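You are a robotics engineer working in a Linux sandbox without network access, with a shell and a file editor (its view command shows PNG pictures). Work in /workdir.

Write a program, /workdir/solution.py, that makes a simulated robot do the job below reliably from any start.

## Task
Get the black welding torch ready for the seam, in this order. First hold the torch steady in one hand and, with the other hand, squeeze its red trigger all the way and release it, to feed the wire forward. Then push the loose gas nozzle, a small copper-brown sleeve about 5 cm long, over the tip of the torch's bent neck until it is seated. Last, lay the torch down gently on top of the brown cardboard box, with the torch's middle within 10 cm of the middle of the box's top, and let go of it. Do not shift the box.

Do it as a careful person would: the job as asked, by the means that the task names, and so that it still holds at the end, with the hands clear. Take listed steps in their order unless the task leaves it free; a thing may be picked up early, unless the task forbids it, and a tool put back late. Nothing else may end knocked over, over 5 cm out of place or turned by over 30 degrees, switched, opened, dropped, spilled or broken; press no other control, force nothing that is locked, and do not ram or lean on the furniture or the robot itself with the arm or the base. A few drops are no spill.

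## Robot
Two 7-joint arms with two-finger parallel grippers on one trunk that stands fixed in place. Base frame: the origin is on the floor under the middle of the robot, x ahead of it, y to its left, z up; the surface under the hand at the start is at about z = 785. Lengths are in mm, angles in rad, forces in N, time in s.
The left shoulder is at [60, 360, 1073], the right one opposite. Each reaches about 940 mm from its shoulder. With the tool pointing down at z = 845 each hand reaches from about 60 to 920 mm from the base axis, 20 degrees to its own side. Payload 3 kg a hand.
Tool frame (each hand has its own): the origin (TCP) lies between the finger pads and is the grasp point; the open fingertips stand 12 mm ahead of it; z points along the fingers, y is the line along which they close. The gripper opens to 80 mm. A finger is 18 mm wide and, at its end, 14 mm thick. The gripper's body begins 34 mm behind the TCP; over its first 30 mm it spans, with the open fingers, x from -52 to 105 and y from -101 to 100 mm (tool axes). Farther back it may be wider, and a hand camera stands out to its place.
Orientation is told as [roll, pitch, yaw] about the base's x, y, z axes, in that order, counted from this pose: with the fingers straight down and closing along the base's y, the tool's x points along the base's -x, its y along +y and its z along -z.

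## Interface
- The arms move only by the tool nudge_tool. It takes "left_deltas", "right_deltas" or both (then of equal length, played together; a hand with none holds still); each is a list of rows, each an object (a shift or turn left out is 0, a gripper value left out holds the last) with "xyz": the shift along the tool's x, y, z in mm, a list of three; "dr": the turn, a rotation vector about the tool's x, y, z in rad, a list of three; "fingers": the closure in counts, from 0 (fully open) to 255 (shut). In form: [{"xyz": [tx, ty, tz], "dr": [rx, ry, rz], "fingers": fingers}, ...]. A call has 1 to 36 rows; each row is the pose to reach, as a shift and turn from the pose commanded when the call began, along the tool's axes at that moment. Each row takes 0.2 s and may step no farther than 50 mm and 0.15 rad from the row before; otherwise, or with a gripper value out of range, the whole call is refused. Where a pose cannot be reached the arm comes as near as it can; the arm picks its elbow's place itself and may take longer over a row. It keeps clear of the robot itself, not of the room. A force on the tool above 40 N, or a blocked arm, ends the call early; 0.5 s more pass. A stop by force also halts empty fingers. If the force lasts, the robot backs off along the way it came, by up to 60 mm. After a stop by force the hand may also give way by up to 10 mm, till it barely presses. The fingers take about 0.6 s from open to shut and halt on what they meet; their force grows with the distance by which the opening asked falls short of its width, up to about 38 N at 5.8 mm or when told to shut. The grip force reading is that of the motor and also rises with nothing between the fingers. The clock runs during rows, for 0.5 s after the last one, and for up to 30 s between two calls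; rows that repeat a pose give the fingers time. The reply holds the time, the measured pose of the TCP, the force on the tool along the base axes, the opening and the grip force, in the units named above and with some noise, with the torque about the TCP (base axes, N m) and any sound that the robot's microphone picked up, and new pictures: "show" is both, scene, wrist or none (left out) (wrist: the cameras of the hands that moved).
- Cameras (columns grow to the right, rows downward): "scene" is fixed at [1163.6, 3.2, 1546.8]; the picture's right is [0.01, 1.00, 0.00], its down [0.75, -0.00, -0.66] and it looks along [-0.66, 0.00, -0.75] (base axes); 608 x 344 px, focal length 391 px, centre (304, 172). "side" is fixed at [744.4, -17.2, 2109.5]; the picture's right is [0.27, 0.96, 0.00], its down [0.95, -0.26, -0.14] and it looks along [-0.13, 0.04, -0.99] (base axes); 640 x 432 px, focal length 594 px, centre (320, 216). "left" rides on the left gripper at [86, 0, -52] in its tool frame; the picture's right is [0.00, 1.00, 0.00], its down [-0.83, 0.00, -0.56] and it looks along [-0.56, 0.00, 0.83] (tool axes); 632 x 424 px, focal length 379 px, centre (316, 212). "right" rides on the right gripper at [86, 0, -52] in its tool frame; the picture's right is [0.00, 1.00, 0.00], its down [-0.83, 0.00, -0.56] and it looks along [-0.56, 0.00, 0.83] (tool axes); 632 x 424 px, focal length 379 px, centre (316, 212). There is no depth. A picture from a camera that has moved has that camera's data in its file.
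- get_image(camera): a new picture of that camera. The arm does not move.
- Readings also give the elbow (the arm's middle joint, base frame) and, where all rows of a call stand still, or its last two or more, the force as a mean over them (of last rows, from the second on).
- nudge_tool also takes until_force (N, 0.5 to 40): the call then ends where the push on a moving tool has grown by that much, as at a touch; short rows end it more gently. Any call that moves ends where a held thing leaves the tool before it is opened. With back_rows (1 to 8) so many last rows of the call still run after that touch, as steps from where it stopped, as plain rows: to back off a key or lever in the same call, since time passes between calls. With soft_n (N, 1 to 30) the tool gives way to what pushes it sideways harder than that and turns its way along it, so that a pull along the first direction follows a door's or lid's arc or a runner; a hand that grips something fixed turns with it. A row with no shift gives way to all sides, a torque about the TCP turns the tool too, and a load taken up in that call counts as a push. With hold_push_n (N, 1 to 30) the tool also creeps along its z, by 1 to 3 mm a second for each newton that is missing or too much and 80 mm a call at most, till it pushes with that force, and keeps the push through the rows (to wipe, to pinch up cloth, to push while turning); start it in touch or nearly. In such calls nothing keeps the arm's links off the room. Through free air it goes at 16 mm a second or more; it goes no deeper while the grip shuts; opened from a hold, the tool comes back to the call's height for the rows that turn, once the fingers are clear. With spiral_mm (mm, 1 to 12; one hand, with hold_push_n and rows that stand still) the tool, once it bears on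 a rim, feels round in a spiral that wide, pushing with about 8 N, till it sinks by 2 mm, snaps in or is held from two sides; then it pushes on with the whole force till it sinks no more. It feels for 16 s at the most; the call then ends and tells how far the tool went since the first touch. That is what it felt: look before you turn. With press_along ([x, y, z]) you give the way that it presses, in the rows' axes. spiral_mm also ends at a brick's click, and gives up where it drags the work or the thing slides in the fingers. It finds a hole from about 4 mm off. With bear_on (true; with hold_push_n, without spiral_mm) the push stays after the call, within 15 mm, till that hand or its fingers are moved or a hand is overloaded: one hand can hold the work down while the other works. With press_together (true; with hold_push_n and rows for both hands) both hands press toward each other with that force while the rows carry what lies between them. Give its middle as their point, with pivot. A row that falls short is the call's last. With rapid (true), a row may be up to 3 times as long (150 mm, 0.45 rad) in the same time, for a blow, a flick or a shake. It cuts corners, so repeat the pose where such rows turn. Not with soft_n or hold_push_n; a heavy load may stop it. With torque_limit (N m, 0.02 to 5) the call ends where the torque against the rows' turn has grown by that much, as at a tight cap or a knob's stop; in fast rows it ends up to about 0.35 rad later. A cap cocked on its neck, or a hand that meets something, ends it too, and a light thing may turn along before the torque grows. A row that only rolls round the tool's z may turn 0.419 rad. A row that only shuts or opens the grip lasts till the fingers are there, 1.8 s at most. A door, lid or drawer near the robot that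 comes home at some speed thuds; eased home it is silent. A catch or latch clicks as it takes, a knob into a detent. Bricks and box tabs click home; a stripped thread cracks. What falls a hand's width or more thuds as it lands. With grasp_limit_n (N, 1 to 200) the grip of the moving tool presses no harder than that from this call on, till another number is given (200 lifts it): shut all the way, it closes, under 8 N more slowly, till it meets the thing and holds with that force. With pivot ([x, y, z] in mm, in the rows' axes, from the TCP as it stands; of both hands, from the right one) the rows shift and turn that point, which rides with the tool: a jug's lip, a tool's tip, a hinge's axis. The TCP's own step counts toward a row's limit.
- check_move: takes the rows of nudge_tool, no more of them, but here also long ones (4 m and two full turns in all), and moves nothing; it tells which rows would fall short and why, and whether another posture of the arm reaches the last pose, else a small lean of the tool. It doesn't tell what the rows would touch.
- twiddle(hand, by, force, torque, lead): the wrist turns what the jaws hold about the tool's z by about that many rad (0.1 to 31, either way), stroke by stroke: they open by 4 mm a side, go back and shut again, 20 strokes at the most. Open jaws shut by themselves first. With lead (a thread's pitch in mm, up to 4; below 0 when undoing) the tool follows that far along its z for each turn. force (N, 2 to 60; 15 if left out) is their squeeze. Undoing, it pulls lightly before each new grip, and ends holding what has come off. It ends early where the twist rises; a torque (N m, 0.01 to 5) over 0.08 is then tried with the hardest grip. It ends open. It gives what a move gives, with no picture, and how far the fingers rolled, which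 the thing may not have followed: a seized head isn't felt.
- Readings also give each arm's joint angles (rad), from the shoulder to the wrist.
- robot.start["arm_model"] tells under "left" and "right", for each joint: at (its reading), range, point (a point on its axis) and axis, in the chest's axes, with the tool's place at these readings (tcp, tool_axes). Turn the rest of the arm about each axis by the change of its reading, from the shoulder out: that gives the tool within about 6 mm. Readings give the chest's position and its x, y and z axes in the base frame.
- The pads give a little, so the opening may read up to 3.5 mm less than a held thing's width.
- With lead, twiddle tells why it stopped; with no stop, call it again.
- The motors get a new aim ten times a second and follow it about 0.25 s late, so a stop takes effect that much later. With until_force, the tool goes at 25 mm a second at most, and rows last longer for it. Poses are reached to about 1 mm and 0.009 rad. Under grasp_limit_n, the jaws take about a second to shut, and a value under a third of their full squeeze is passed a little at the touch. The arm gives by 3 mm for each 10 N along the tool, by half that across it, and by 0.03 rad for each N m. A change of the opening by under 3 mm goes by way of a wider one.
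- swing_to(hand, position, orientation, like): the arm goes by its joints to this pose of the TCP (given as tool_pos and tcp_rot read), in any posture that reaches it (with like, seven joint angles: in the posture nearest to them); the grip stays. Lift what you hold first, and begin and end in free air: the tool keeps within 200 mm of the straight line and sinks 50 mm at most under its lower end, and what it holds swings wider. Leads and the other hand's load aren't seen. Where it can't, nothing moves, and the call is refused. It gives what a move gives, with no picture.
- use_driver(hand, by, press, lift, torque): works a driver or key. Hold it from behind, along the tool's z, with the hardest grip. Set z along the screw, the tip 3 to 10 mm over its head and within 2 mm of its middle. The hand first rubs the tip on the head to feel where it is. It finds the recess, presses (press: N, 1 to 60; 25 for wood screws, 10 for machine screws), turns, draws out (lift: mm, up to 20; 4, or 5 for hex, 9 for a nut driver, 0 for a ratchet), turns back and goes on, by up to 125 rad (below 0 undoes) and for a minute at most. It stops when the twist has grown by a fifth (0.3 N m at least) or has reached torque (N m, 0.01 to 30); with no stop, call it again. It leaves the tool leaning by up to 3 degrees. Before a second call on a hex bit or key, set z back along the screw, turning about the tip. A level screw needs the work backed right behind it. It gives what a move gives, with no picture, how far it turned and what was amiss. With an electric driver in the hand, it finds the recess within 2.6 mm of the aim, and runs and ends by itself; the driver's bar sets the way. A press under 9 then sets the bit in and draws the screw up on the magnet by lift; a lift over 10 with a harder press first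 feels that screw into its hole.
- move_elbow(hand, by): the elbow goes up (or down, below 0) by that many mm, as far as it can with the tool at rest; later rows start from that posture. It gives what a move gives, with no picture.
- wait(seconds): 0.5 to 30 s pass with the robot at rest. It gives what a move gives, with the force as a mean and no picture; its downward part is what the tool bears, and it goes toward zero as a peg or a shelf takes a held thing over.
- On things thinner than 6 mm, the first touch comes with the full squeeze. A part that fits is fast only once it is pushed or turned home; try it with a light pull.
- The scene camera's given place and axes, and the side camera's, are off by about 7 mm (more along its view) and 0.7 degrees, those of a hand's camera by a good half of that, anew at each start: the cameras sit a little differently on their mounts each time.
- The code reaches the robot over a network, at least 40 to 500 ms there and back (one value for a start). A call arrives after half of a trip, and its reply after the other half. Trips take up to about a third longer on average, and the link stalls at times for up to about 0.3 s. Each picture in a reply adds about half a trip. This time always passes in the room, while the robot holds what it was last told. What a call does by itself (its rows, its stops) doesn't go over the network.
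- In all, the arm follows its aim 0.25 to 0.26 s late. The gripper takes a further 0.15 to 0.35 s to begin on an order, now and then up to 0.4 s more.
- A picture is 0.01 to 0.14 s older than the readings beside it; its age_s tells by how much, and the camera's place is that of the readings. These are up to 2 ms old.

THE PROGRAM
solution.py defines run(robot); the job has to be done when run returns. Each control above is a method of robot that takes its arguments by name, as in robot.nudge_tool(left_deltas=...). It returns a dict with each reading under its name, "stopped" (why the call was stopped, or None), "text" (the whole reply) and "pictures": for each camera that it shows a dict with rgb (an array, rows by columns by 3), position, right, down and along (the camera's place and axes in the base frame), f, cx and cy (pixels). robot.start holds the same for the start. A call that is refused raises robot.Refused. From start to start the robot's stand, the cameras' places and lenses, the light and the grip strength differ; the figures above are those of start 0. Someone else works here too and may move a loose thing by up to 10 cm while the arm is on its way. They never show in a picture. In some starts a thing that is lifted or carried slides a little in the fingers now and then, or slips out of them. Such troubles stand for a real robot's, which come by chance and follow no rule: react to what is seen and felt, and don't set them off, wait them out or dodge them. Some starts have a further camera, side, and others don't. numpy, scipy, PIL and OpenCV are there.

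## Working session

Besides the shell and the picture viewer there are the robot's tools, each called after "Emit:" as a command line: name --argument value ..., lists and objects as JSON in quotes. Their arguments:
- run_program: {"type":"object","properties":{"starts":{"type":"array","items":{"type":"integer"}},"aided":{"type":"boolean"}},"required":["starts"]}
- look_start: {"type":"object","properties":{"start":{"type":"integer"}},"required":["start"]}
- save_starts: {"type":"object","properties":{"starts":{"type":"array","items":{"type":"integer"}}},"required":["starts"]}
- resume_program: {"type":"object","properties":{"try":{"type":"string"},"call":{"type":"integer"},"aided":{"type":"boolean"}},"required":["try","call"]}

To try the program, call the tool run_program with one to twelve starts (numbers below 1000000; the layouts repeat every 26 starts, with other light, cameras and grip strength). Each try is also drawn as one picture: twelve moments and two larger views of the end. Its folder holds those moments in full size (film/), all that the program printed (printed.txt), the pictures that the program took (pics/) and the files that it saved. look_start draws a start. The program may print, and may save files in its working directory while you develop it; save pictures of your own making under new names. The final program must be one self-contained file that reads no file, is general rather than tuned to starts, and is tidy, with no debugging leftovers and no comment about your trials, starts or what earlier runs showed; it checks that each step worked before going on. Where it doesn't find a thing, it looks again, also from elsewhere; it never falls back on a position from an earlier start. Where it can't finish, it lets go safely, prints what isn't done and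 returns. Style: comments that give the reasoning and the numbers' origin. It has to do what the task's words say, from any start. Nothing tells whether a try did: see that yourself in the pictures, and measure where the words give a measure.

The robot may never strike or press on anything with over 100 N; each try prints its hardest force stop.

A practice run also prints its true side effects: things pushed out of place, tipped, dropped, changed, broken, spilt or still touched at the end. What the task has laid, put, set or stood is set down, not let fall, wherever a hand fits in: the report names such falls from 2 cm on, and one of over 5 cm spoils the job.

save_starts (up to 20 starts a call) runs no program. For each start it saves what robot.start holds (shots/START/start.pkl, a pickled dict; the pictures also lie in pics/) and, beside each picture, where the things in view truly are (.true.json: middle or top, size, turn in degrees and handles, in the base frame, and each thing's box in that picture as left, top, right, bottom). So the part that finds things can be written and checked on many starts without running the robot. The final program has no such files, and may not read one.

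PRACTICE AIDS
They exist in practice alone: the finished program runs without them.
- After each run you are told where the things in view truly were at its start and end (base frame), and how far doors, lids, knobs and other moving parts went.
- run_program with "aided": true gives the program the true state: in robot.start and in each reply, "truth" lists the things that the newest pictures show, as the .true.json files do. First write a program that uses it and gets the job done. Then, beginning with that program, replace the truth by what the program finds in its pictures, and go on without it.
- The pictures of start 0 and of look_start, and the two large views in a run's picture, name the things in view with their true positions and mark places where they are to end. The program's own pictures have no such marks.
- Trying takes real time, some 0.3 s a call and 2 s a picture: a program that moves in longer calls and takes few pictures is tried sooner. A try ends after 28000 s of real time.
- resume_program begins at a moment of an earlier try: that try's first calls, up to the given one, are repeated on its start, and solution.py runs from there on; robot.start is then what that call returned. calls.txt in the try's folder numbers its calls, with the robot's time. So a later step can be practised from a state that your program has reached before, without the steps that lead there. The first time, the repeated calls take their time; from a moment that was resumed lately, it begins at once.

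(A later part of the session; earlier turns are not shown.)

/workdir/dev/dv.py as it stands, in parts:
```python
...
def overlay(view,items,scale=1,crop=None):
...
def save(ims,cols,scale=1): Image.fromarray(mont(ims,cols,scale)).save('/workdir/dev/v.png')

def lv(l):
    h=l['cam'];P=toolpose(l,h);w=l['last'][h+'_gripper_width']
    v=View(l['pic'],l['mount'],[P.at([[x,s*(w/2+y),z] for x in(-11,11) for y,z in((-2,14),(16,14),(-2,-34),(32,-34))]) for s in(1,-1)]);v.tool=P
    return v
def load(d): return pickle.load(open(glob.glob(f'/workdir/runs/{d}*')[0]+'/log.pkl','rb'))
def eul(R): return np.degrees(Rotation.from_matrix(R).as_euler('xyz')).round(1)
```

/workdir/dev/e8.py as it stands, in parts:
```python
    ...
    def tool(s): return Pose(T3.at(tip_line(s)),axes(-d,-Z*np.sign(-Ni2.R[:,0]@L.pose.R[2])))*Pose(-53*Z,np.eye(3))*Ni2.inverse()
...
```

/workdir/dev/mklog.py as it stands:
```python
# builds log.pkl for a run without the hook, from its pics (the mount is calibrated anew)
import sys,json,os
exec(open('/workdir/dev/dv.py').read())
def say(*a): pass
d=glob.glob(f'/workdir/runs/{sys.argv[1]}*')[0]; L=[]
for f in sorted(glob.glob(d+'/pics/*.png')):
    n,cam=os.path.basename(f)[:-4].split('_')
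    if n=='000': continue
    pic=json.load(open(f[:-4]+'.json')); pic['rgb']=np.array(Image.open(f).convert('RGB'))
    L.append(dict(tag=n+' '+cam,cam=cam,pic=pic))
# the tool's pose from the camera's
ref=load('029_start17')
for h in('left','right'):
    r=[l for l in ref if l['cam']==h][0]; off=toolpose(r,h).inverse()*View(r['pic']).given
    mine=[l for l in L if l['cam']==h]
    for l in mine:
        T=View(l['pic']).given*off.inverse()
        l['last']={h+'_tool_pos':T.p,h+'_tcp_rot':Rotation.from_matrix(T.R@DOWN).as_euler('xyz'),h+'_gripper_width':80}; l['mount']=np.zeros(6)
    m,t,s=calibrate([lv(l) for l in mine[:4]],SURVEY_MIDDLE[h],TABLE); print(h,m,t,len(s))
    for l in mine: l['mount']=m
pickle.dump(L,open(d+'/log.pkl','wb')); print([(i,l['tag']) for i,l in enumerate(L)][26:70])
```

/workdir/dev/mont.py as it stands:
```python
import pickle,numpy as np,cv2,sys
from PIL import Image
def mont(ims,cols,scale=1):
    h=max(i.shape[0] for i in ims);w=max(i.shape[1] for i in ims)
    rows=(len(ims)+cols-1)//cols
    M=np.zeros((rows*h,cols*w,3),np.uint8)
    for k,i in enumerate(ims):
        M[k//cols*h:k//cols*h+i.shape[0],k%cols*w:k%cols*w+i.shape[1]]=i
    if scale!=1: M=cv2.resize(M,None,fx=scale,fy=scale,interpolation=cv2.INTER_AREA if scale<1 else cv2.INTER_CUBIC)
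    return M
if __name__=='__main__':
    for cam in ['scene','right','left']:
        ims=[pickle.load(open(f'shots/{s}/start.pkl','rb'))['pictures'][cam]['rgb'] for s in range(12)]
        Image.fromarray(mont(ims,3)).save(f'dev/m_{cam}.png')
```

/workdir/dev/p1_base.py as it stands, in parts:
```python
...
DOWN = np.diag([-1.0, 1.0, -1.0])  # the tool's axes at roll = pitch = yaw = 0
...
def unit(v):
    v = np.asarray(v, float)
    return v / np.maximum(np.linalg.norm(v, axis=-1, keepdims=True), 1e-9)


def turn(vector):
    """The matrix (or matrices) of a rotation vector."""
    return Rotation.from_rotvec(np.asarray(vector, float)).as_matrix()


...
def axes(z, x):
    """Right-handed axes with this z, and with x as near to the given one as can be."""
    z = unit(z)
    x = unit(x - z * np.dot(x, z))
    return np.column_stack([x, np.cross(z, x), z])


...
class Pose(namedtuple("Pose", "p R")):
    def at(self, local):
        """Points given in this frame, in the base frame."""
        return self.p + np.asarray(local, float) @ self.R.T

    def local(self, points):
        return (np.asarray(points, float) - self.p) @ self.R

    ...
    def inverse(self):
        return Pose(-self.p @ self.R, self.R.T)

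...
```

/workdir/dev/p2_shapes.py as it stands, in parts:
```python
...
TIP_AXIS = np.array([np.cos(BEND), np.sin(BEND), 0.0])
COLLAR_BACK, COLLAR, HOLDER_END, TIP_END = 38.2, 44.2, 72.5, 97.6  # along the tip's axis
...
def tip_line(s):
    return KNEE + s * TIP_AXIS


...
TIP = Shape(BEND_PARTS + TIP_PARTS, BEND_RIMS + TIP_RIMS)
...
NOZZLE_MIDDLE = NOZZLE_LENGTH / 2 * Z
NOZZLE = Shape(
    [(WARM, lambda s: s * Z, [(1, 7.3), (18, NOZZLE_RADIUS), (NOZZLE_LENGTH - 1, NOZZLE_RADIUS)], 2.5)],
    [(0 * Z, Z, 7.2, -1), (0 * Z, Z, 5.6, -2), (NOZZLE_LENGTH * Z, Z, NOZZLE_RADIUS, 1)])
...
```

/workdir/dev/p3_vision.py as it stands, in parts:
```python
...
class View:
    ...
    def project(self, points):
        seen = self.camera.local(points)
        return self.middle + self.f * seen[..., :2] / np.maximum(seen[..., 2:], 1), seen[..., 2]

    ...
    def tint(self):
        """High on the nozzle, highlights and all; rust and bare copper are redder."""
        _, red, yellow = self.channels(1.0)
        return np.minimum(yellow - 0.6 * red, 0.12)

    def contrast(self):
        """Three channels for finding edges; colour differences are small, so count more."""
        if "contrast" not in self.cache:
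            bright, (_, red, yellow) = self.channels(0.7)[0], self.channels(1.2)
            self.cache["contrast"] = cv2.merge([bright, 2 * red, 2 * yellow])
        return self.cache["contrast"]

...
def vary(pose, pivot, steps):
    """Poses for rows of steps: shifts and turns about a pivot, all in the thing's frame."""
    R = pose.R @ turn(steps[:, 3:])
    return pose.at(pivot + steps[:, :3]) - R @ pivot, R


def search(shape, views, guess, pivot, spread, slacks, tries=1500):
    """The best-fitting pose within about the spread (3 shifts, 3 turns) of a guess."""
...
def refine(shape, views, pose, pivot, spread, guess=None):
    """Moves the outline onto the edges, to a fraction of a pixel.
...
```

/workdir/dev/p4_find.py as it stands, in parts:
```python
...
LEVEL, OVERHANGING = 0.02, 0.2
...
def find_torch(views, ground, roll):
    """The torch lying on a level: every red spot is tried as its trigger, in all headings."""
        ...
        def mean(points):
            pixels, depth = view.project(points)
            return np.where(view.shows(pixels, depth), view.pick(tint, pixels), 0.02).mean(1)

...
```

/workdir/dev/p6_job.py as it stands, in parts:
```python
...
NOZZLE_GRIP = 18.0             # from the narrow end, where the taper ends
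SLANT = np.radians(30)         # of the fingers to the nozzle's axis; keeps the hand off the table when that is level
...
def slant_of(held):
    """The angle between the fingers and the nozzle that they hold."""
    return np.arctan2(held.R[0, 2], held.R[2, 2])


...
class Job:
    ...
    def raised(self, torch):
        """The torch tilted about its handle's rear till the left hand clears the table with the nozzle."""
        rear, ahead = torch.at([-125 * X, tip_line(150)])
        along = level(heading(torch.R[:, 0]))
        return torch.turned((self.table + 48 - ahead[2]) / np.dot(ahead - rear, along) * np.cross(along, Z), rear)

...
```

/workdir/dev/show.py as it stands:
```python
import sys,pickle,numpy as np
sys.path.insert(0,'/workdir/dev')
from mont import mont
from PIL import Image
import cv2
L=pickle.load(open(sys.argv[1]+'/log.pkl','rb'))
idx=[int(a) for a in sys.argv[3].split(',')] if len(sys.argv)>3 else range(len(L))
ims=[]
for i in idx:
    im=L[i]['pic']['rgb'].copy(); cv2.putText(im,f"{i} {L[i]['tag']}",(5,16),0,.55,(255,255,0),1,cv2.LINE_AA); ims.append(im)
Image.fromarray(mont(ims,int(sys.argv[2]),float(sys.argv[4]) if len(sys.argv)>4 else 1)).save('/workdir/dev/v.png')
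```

```bash
cd /workdir && cat > dev/t13.py <<'E'
exec(open('/workdir/dev/dv.py').read())
def say(*a): pass
L=load('030_start407'); table=784.3
def vw(i,w):
    L[i]['last'][L[i]['cam']+'_gripper_width']=w; return lv(L[i])
torch,s=find_torch([vw(33,80),vw(34,80)],table,LEVEL); print('torch',torch.p,eul(torch.R),s)
ims=[]
job=Job.__new__(Job); job.table=table
guess=job.raised(torch)
for a,b in((39,40),(41,42),(43,44)):
    V=[vw(a,17.6),vw(b,17.6)]
    print('tools',V[0].tool.p,V[1].tool.p,eul(V[1].tool.R@DOWN))
    grip=85*X
    pose=search(TIP,V,guess,grip,[3,2,2,.12,.03,.03],(8,4,2)); pose,sure=refine(TIP,V,pose,grip,[4,3,3,.15,.04,.04],guess)
    print('tip',pose.at(tip_line(TIP_END)),pose.R@TIP_AXIS,sure)
    mouth=turn(SLANT*Y)@Z; held=Pose(-NOZZLE_GRIP*mouth,axes(mouth,X)); g=V[1].tool*held
    n=search(NOZZLE,[V[1]],g,NOZZLE_GRIP*Z,[1.5,.2,4,.005,.07,.001],(2,1),600); n,s=refine(NOZZLE,[V[1]],n,NOZZLE_GRIP*Z,[1,.3,4,.01,.04,.001],g)
    print('nozzle mouth',n.at(53*Z),n.R[:,2],s,'slant',np.degrees(slant_of(V[1].tool.inverse()*n)),(V[1].tool.inverse()*n).at(18*Z))
    ims+=[overlay(V[0],[(TIP,pose)],1.0),overlay(V[1],[(TIP,pose),(NOZZLE,n)],1.0)]; guess=pose
save([i[:,170:560] for i in ims],3,1.3)
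E
python3 dev/t13.py; sed -n '135,175p' runs/030_start407/calls.txt | tr '\n' ';' | sed 's/ s nudge_tool//g'; echo; grep -a "" runs/031_start407/trace.txt | sed -n '/take<take_torch/,$p' | grep -a -E "measure_tip|slide_on|# (tip|held noz|entered|push)" | cut -c1-150
```

```text
torch [ 625.944 -102.246  802.633] [ 0.1  0.9 83.8] 0.7197596131767056
tools [563.876 179.292 837.704] [527.627 145.421 832.907] [  0.5  57.3 133. ]
tip [579.054  97.445 822.637] [-0.662  0.749 -0.008] 0.8137254901960784
nozzle mouth [550.901 120.101 831.276] [ 0.676 -0.736 -0.047] 0.5333333333333333 slant 29.983301353770685 [-0.286 -0.011 -0.493]
tools [586.272 174.275 836.956] [550.014 141.135 834.353] [  0.4  59.3 129.2]
tip [585.847  98.452 832.681] [-0.617  0.785  0.06 ] 0.3884297520661157
nozzle mouth [572.648 113.071 833.954] [ 0.627 -0.779 -0.012] 0.47058823529411764 slant 30.029858371108425 [ 0.557 -0.015  0.897]
tools [603.941 164.22  837.066] [564.408 135.941 831.185] [ -0.6  60.6 125.2]
tip [587.403 101.292 833.053] [-0.614  0.784  0.092] 0.37142857142857144
nozzle mouth [585.128 107.322 831.673] [ 0.585 -0.811  0.013] 0.6666666666666666 slant 30.08573854490695 [ 0.204 -0.045  0.269]
135 321.5;136 325.4;137 329.2;138 330.4;139 334.9;140 336.1;141 338.3;142 339.9;143 342.1;144 343.2;145 344.4;146 346.5;147 347.7;148 350.8;149 352.0;150 353.2;151 355.2;152 357.7;153 359.3;154 360.5;155 361.7;156 363.9;157 365.1;158 367.2;159 368.4;160 371.4;161 372.5;162 373.7;163 375.8;164 378.6;165 379.8;166 381.7;167 382.9;168 385.0;169 386.1;170 389.2;171 390.4;172 391.6;173 396.1;174 401.1;175 402.7;
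113 287.7 r measure_tip<slide_on   n6  [632.9 -20.1 822.1] [-4 -4 83] F [-0.9, -0.3, -2.2] T [-0.08, 0.03, 0.25] w 13.1 41.0    
114 288.8 l measure_tip<slide_on   n2  [560.6 178.3 838.7] [  0  58 133] F [-0.1, -0.4, -1.1] T [0.02, 0.0, 0.02] w 17.5 41.4    
115 290.0 l measure_tip<slide_on   n2  [560.6 178.4 838.5] [  0  58 133] F [0.3, -0.1, 0.0] T [-0.02, 0.02, 0.0] w 17.5 40.9 pic   
116 292.1 l measure_tip<slide_on   n6  [522.5 146.  834.6] [  1  58 133] F [0.6, 0.8, -0.1] T [-0.03, -0.01, 0.03] w 17.5 41.3    
117 293.3 l measure_tip<slide_on   n2  [522.6 146.2 834.5] [  1  58 133] F [-0.6, -0.2, 0.4] T [-0.01, 0.02, 0.02] w 17.5 41.3 pic   
  # held nozzle [-0.1   0.01  0.26] [-0.  -0.1  0. ] 1.0 17.5
  # tip [ 4.86 -0.4  -6.9 ] [-3.6  1.1 -0.7] 0.69 [542.75 130.51 820.41]
118 295.4 r measure_tip<slide_on   n4  [632.1 -20.5 829.6] [-4 -6 83] F [0.3, 0.3, -3.3] T [-0.14, 0.05, 0.29] w 13.1 40.7    
119 297.3 l measure_tip<slide_on   n6  [565.4 177.9 838.8] [  0  60 132] F [0.5, -0.1, -0.2] T [0.0, 0.01, -0.01] w 17.5 41.3    
120 298.5 l measure_tip<slide_on   n2  [565.3 177.8 838.9] [  0  60 132] F [0.4, 0.3, -0.3] T [0.0, -0.03, 0.0] w 17.5 40.9 pic   
121 300.6 l measure_tip<slide_on   n6  [529.2 145.2 833.1] [  0  60 131] F [-0.1, -0.2, 0.7] T [-0.01, 0.01, -0.02] w 17.5 41.0    
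122 301.8 l measure_tip<slide_on   n2  [529.3 145.3 833.1] [  0  60 131] F [-0.4, -0.2, -0.6] T [-0.01, 0.0, 0.01] w 17.5 41.7 pic   
  # held nozzle [-0.02  0.02  0.09] [-0. -0.  0.] 1.0 17.5
  # tip [-4.08  3.87 -0.91] [-0.3  0.2  0.4] 0.82 [537.73 133.72 831.31]
123 304.4 l slide_on<fit_nozzle    n7  [543.9 128.3 833.2] [  0  60 132] F [-0.3, -0.8, -0.3] T [0.0, -0.02, -0.03] w 17.5 41.0    
124 305.6 l slide_on<fit_nozzle    n2  [542.8 127.7 831.8] [  0  61 132] F [-0.3, 0.1, -0.6] T [-0.05, -0.01, 0.01] w 17.5 41.0    
125 306.8 l slide_on<fit_nozzle    n2  [543.8 127.  831.8] [  0  61 132] F [0.0, 0.2, -0.2] T [-0.02, 0.0, -0.01] w 17.5 41.0    
126 311.3 l slide_on<fit_nozzle    n19 [570.1  97.8 832. ] [  0  60 132] F [-2.5, 2.9, -0.5] T [0.0, 0.03, 0.0] w 17.5 41.2    
  # entered 65.97 None
127 316.4 l push<slide_on          n21 [596.9  71.3 830.8] [  0  60 132] F [-14.3, 18.7, 0.1] T [-0.08, -0.03, -0.12] w 17.5 41.4    ['heard: snap']
  # push 24 23.58 28.35  snap
129 320.1 l push<slide_on          n7  [588.7  78.8 832. ] [  0  60 132] F [-0.9, 5.1, -2.3] T [0.07, 0.07, 0.11] w 17.5 41.4    
130 321.7 l grip<slide_on          n2  [589.2  75.8 833.1] [  0  60 132] F [0.5, -0.3, 0.1] T [-0.01, -0.03, 0.01] w 30.3 0.0    
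```

View /workdir/dev/v.png

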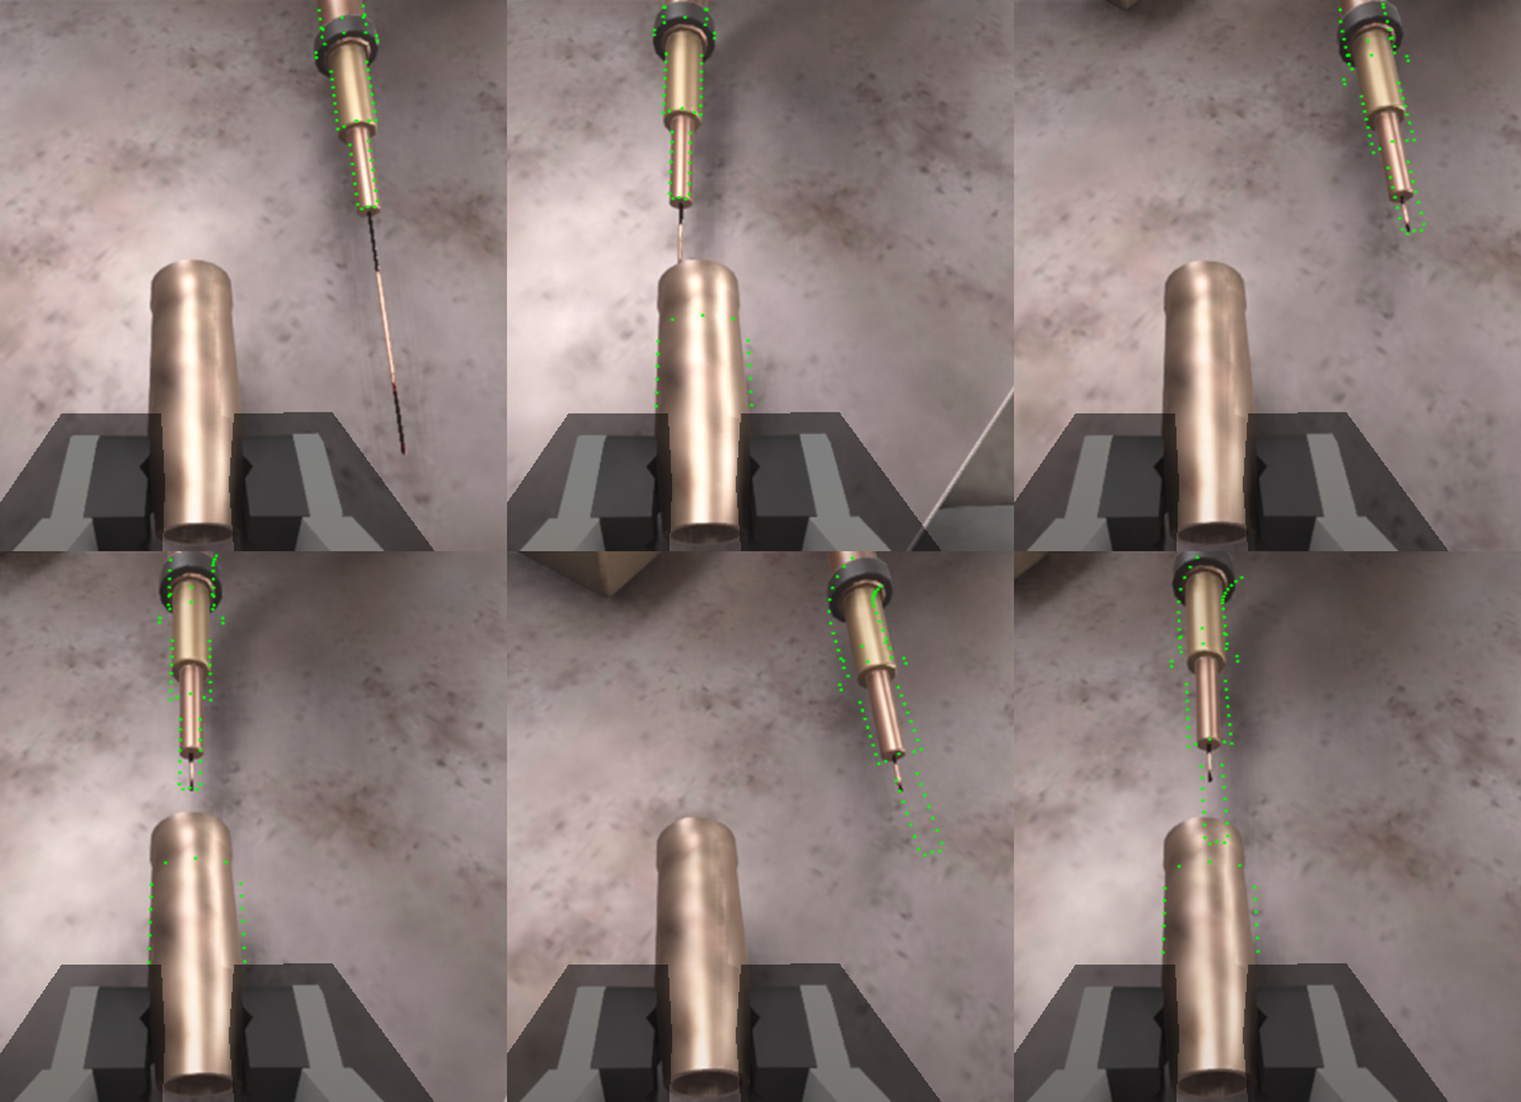

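View /workdir/runs/030_start410/film.png

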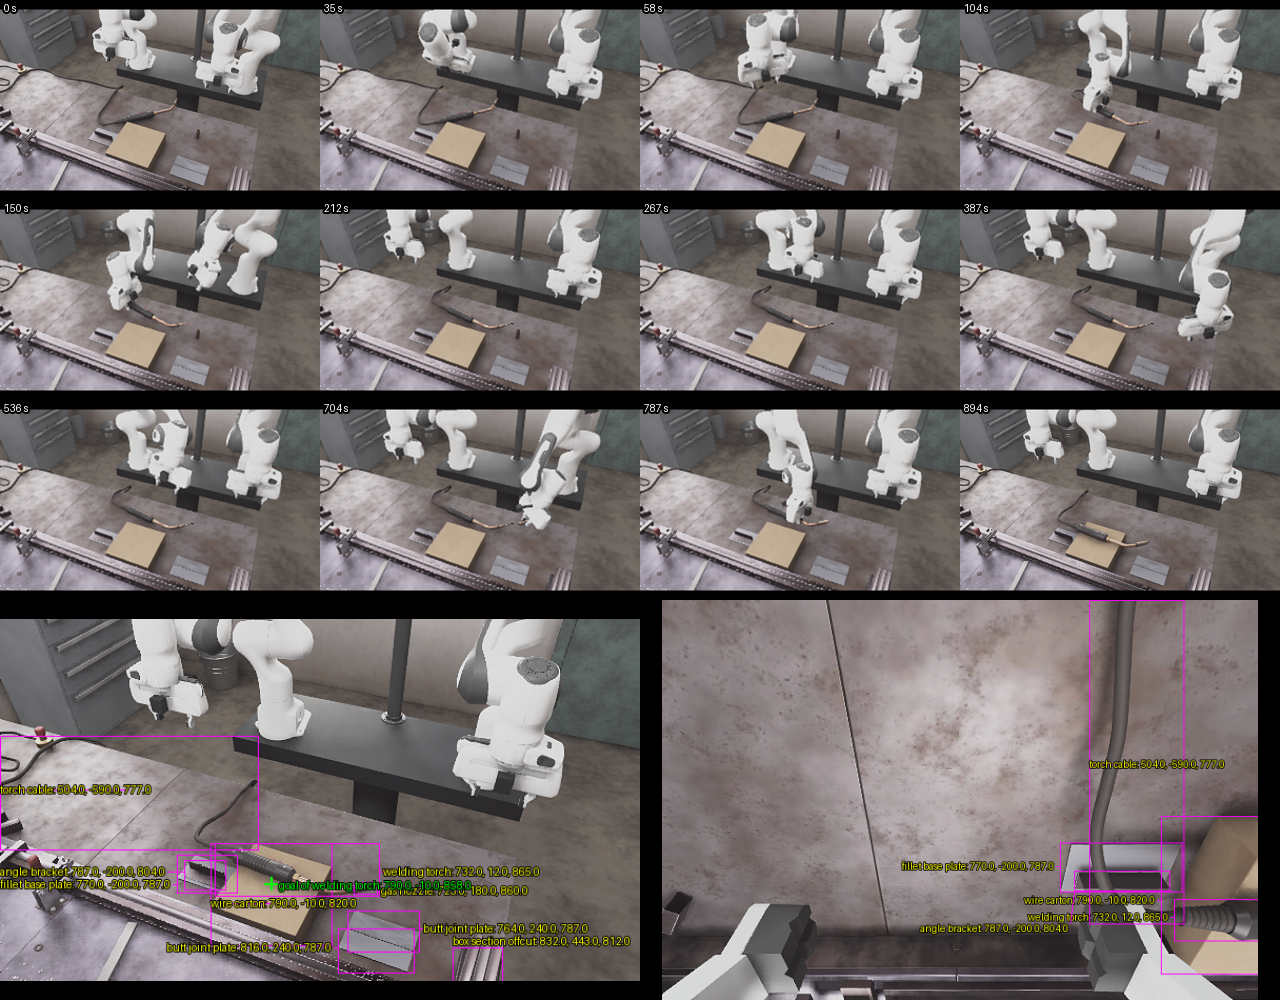

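```bash
cd /workdir && python3 dev/mklog.py 030_start410 | cut -c1-900; python3 - <<'E'
import pickle
L=pickle.load(open('/workdir/runs/030_start410/log.pkl','rb'))
print([(i,l['tag'].split()[0],tuple(int(x) for x in l['last']['left_tool_pos'])) for i,l in enumerate(L) if l['cam']=='left' and l['last']['left_tool_pos'][2]<875 and i>20])
E
```

```text
left [ 0.253  0.441  5.2   -0.001  0.006  0.008] 784.3987322600351 1190
right [ 3.116  1.173 -4.761  0.004  0.004  0.002] 785.1505861338597 632
[(26, '115 right'), (27, '117 right'), (28, '122 left'), (29, '124 left'), (30, '128 left'), (31, '144 right'), (32, '146 right'), (33, '148 right'), (34, '151 right'), (35, '154 left'), (36, '156 left'), (37, '159 left'), (38, '161 left'), (39, '163 left'), (40, '165 left'), (41, '168 left'), (42, '170 left'), (43, '172 left'), (44, '174 left'), (45, '177 left'), (46, '179 left'), (47, '182 left'), (48, '192 right'), (49, '195 right'), (50, '197 right'), (51, '199 right'), (52, '203 left'), (53, '206 left'), (54, '209 left'), (55, '221 right'), (56, '223 right'), (57, '226 right'), (58, '228 right'), (59, '231 left'), (60, '233 left'), (61, '237 left'), (62, '246 right'), (63, '249 right'), (64, '251 right'), (65, '253 right'), (66, '257 left'), (67, '259 left'), (68, '263 left'), (69, '272 right')]
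[(30, '128', (572, 206, 871)), (47, '182', (703, 399, 851)), (54, '209', (701, 397, 849)), (61, '237', (702, 398, 850)), (68, '263', (701, 397, 851)), (75, '288', (703, 397, 852)), (82, '315', (704, 396, 851)), (89, '341', (703, 396, 851)), (91, '359', (536, 224, 874)), (92, '361', (503, 191, 868)), (93, '372', (503, 192, 827)), (94, '374', (478, 168, 847))]
```

```bash
cd /workdir && python3 dev/show.py runs/030_start410 3 30,45,46,47,87,89,91,92,93 0.75
```

```text
(no output)
```

View /workdir/dev/v.png

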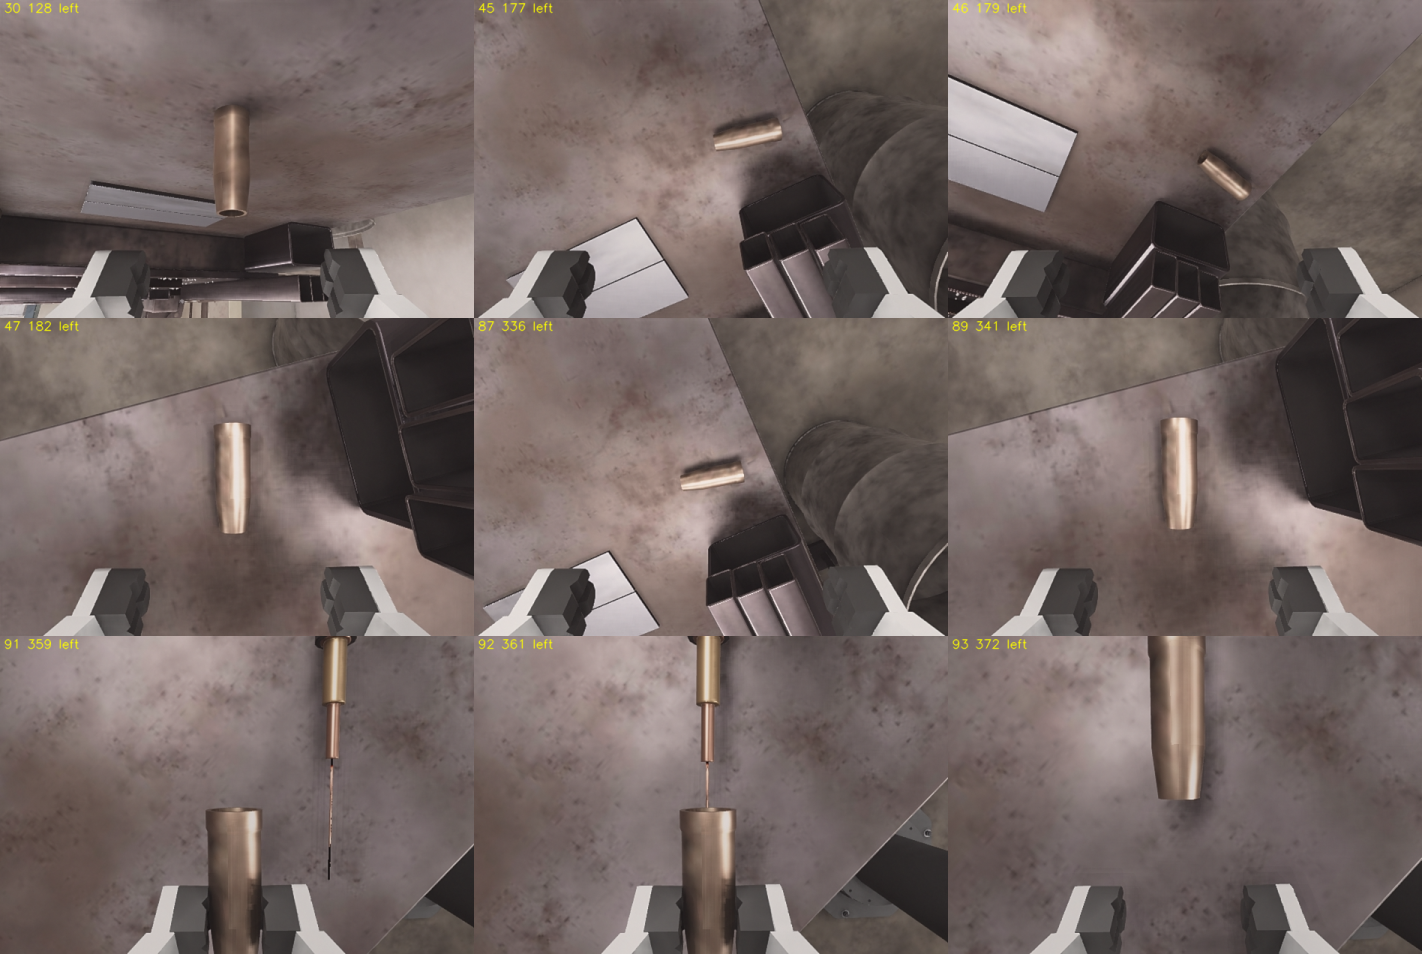

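```bash
cd /workdir && grep -ah "# held nozzle" runs/02[2-9]*/trace.txt runs/031*/trace.txt | sed -e 's/  */ /g' | awk '{print $(NF-1)}' | sort -n | tr '\n' ' '; echo; grep -a "# held nozzle" runs/02[2-9]*/trace.txt | sed -e 's/  */ /g' | awk '$(NF-1)<0.8' | cut -c1-140
cat > dev/t14.py <<'E'
exec(open('/workdir/dev/dv.py').read())
def say(*a): pass
L=load('030_start407')
def vw(i,w):
    L[i]['last'][L[i]['cam']+'_gripper_width']=w; return lv(L[i])
ims=[]
for b in(40,42,44):
    v=vw(b,17.6); v.clear[:]=1
    mouth=turn(SLANT*Y)@Z; held=Pose(-NOZZLE_GRIP*mouth,axes(mouth,X)); g=v.tool*held; res=[]
    for along in(-12,-6,0,6,12,18):
        for up in(-8,0,8):
            for tilt in(-.3,-.15,0,.15,.3):
                p,R=vary(g,18*Z,np.array([[up,0,along,0,tilt,0]])); s0=Pose(p[0],R[0])
                n,s=refine(NOZZLE,[v],s0,18*Z,[4,.3,6,.01,.15,.001]); h=v.tool.inverse()*n
                res.append((s,n,np.degrees(slant_of(h)),g.local(n.at(18*Z))-18*Z,g.local(n.at(53*Z))-53*Z))
    res.sort(key=lambda r:-r[0])
    for r in res[:5]: print(b,round(r[0],2),round(r[2],1),r[3],r[4])
    ims.append(overlay(v,[(NOZZLE,res[0][1])],2)[300:,450:830])
save(ims,3,1.2)
E
python3 dev/t14.py
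```

```text
-0.] ] ] ] ] ] ] ] ] ] ] ] 0.35 0.47 0.53 0.56 0.6 0.71 0.76 0.76 0.76 0.79 0.8 0.82 0.82 0.83 0.83 0.84 0.84 0.84 0.87 0.88 0.88 0.88 0.88 0.88 0.88 0.88 0.88 0.88 0.88 0.88 0.88 0.88 0.88 0.88 0.88 0.88 0.89 0.93 0.93 0.93 0.94 0.94 0.94 0.94 0.95 0.95 1.0 1.0 1.0 1.0 1.0 1.0 1.0 1.0 1.0 1.0 1.0 1.0 1.0 1.0 1.0 1.0 1.0 1.0 1.0 1.0 1.0 1.0 1.0 1.0 1.0 1.0 1.0 1.0 1.0 1.0 
runs/022_start0/trace.txt: # held nozzle [-0.03 0. 0.21] [ 0. -0. -0.] 0.88
runs/023_start0/trace.txt: # held nozzle [0.07 0.16 0.55] [-0.1 0.1 -0. ] 0.76 17.5
runs/023_start202/trace.txt: # held nozzle [ 0.23 -0.29 1.93] [0.2 0.2 0. ] 0.53 17.5
runs/025_start307/trace.txt: # held nozzle [-0.14 -0.18 -0.1 ] [ 0.2 -0.2 -0. ] 0.6 17.6
runs/025_start308/trace.txt: # held nozzle [ 0.08 -0.13 1.02] [0.1 0.1 0. ] 0.76 17.5
runs/025_start309/trace.txt: # held nozzle [ 0.15 -0.15 2.78] [0.1 0.1 0. ] 0.76 17.7
runs/027_start11/trace.txt: # held nozzle [0.18 0.04 1.13] [-0. 0.2 -0. ] 0.79 16.9
runs/027_start7/trace.txt: # held nozzle [-0.03 0. 0.6 ] [-0. -0. 0.] 0.35 0.0
runs/027_start8/trace.txt: # held nozzle [-0.27 0.02 0.51] [-0. -0.3 0. ] 0.56 16.6
runs/028_start13/trace.txt: # held nozzle [-0.1 -0.19 0.08] [ 0.2 -0.1 -0. ] 0.47 17.5
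runs/028_start15/trace.txt: # held nozzle [0.11 0.11 0.87] [-0.1 0.1 -0. ] 0.71 17.6
40 1.0 20.8 [-2.353 -0.257 14.306] [-7.963 -0.481 13.853]
40 1.0 22.2 [-3.48  -0.239 14.438] [-8.233 -0.523 14.113]
40 0.97 21.1 [-0.265 -0.22   0.238] [-5.687 -0.394 -0.185]
40 0.96 14.4 [-3.532 -0.241 15.133] [-12.928  -0.358  13.848]
40 0.95 22.8 [-5.18  -0.199 11.527] [-9.591 -0.454 11.247]
42 1.0 22.0 [-3.608 -0.242 14.362] [-8.468 -0.535 14.022]
42 0.94 21.4 [-0.68  -0.199  0.02 ] [-5.93  -0.394 -0.377]
42 0.93 20.4 [-2.3   -0.259 14.177] [-8.128 -0.487 13.688]
42 0.93 22.2 [-5.562 -0.162 11.632] [-10.323  -0.365  11.306]
42 0.92 20.4 [-1.314 -0.244  5.758] [-7.122 -0.46   5.272]
44 0.91 22.0 [  0.632  -0.118 -12.336] [ -4.218  -0.256 -12.674]
44 0.9 12.0 [-0.994 -0.221  6.739] [-11.832  -0.44    5.018]
44 0.88 22.3 [-0.855 -0.206 -0.316] [-5.565 -0.412 -0.635]
44 0.87 11.7 [-1.657 -0.298 15.273] [-12.637  -0.509  13.506]
44 0.86 11.9 [-1.104 -0.348 11.495] [-11.965  -0.46    9.766]
```

View /workdir/dev/v.png

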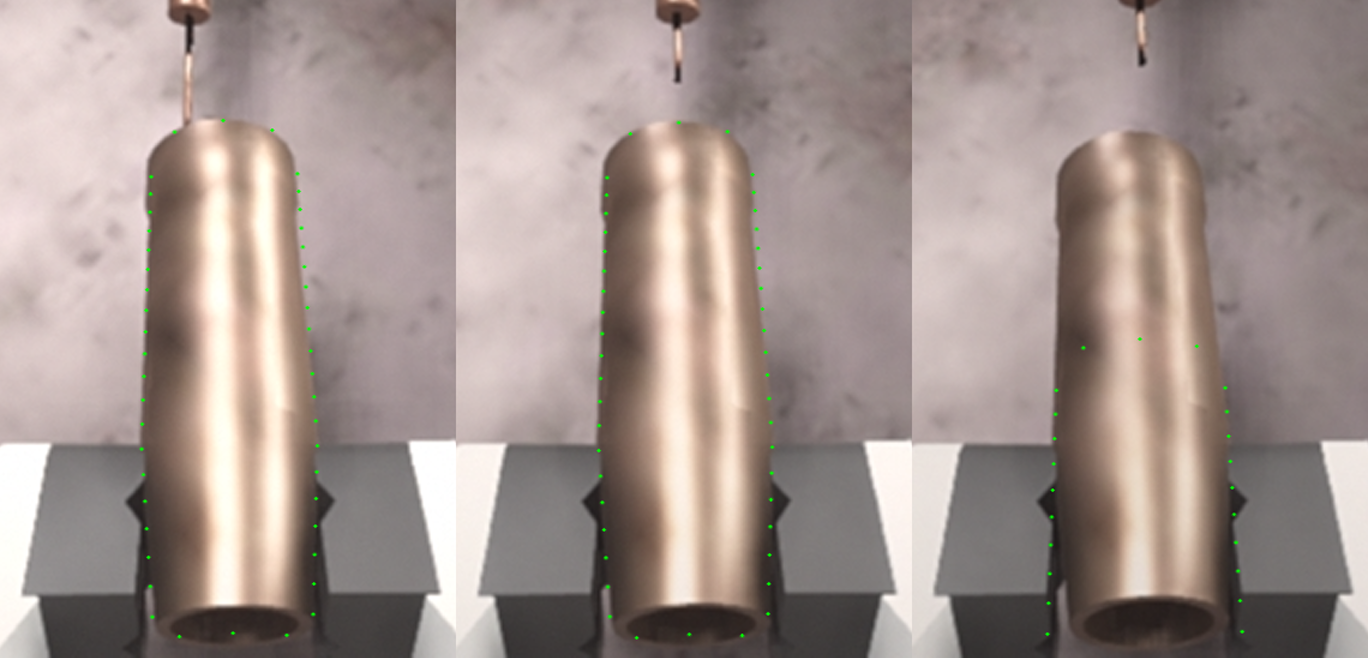

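```bash
cd /workdir && cat > dev/t15.py <<'E'
exec(open('/workdir/dev/dv.py').read())
def say(*a): pass
D=[]
for d in sorted(glob.glob('runs/02[3-9]*')+glob.glob('runs/031*')):
    try: L=pickle.load(open(d+'/log.pkl','rb'))
    except Exception: continue
    idx=[i for i,l in enumerate(L) if 'measure_tip' in l['tag'] and l['cam']=='left']
    if len(idx)<2: continue
    a,b=L[idx[-2]],L[idx[-1]]
    if b['last']['left_gripper_width']<15: continue
    tr=[t for t in b['last'].get('truth',[]) if t['name']=='gas nozzle']
    D.append(dict(name=d[5:],a=a,b=b,truth=tr[0] if tr else None))
for r,i in(('030_start407',39),('030_start407',41),('030_start407',43),('030_start410',91)):
    L=load(r)
    for k in(i,i+1): L[k]['last']['left_gripper_width']=17.6
    D.append(dict(name=r+'_%d'%i,a=L[i],b=L[i+1],truth=None))
pickle.dump(D,open('dev/held.pkl','wb')); print(len(D),sum(d['truth'] is not None for d in D))
ims=[]
for d in D[::3][:13]+D[-3:]:
    v=lv(d['b']); rgb=v.picture['rgb'][170:,235:400]
    t=(lv(d['a']).tint()+v.tint())/2; t=np.uint8(np.clip(t[170:,235:400]/0.12*200+50,0,255))
    ims.append(np.vstack([rgb,np.dstack([t]*3)]))
save(ims,8,1.15)
E
python3 dev/t15.py
```

```text
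44 28
```

View /workdir/dev/v.png

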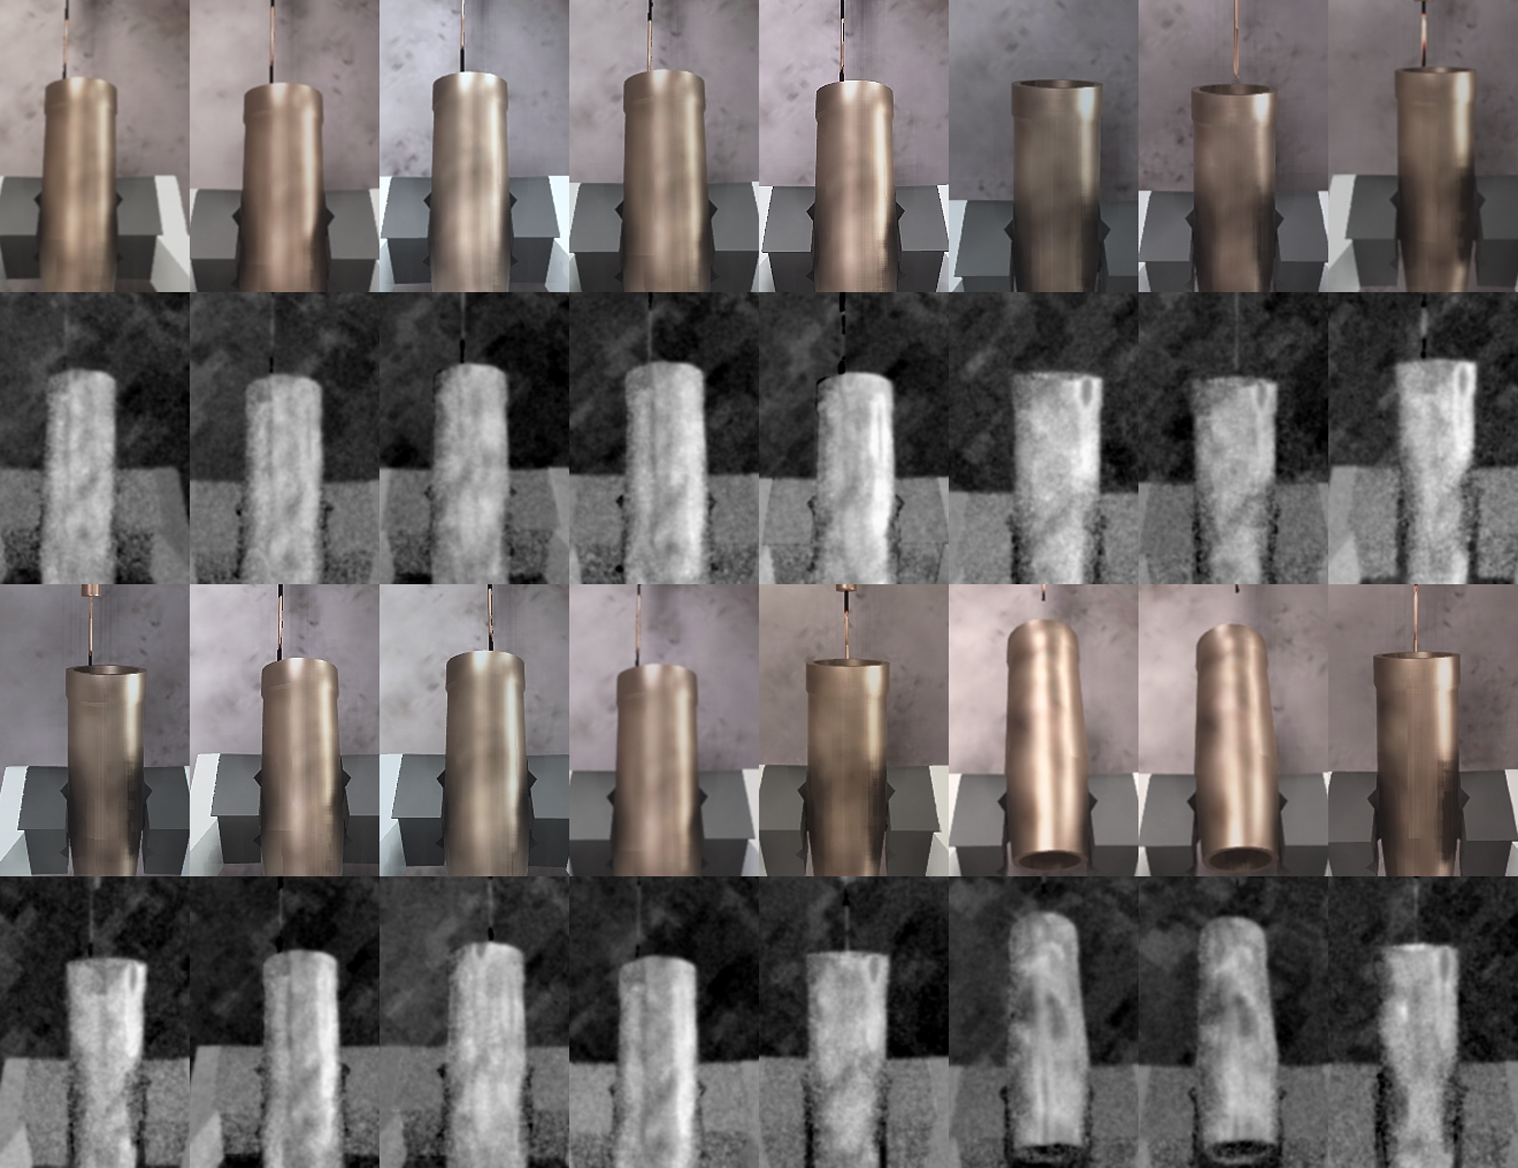

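```bash
cd /workdir && cat > dev/t16.py <<'E'
exec(open('/workdir/dev/dv.py').read())
def say(*a): pass
D=pickle.load(open('dev/held.pkl','rb'))
def taken(d,v):
    steep=abs(np.degrees(d['b']['last']['left_tcp_rot'][1]))<45
    sl=np.radians(57) if steep else SLANT
    mouth=turn(sl*Y)@Z; grip=-7.0*turn((sl+np.pi/2)*Y)@Z*steep
    return v.tool*Pose(grip-NOZZLE_GRIP*mouth,axes(mouth,X)),steep
if __name__=='__main__':
  prof={}
  for d in D:
    v=lv(d['b']); g,steep=taken(d,v)
    if d['truth']:
        c=np.array(d['truth']['centre']); print(d['name'],steep,g.local(c)-NOZZLE_MIDDLE,d['truth']['tilt'],round(np.degrees(np.arccos(-g.R[2,2])),1))
        if steep: continue
        v.clear[:]=1; con=v.contrast()
        for s in np.arange(20,53,2.):
            cen=g.at(s*Z); side=unit(np.cross(g.R[:,2],cen-v.camera.p)); r=np.arange(7.5,10.8,.05); e=[]
            for sg in(1,-1):
                px=v.project(cen+sg*r[:,None]*side)[0].astype(np.float32)
                pr=cv2.remap(con,px[None],None,cv2.INTER_LINEAR)[0]; e.append(r[3:-3][np.linalg.norm(pr[6:]-pr[:-6],axis=1).argmax()])
            prof.setdefault(s,[]).append(np.mean(e))
  for s,x in prof.items(): print(s,np.median(x).round(2),np.std(x).round(2),end=' | ')
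E
python3 dev/t16.py
```

```text
023_start0 False [ 2.17   0.272 -0.17 ] 87 87.5
023_start202 False [ 1.111  0.338 -1.302] 87 87.5
026_start1 True [-0.118 -0.372  0.468] 90 89.5
026_start2 True [ 0.484 -0.363  0.973] 92 91.9
026_start3 False [-0.8   -0.192 -0.614] 88 87.8
026_start4 False [ 0.378 -0.44  -1.237] 88 88.6
026_start5 True [-0.171  0.139 -1.321] 93 92.1
026_start6 False [ 1.293  0.511 -0.145] 87 87.3
027_start10 True [-0.144  0.309  0.049] 91 90.3
027_start11 True [-1.701 -0.276  0.255] 88 87.3
027_start12 True [-0.04  -0.034  1.313] 91 90.2
027_start7 True [-1.7    0.411  0.769] 88 87.5
027_start8 True [-0.732  0.107 -0.264] 85 84.4
027_start9 True [-0.774  0.213  0.307] 90 89.8
028_start13 True [-2.528  0.27  -0.467] 88 89.5
028_start14 False [-0.043  0.023 -1.767] 88 87.8
028_start15 True [0.484 0.48  0.027] 88 87.4
028_start16 True [-1.729  0.432 -0.419] 86 89.5
028_start17 False [ 0.516  0.013 -1.351] 90 89.9
028_start9 True [ 1.32  -0.165 -1.764] 91 89.8
029_start17 False [ 0.901  0.297 -0.696] 90 90.0
029_start18 False [ 1.145 -0.309 -1.482] 87 87.2
029_start19 True [ 0.009  0.036 -0.289] 91 90.6
029_start20 False [ 2.545  0.064 -0.748] 88 87.5
029_start21 True [ 0.724 -0.374 -0.006] 91 90.5
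029_start22 False [ 2.356  0.133 -0.669] 87 87.4
031_start407 False [ 0.887  0.643 -0.665] 90 90.1
031_start410 False [ 0.64  -0.384 -0.468] 87 87.6
20.0 9.5 0.14 | 22.0 9.32 0.12 | 24.0 9.37 0.19 | 26.0 10.37 0.23 | 28.0 9.2 0.35 | 30.0 8.4 0.34 | 32.0 8.6 0.33 | 34.0 8.95 0.31 | 36.0 9.02 0.27 | 38.0 9.02 0.22 | 40.0 8.95 0.2 | 42.0 9.0 0.24 | 44.0 8.97 0.23 | 46.0 9.15 0.21 | 48.0 9.5 0.08 | 50.0 9.45 0.09 | 52.0 9.42 0.1 | 
```

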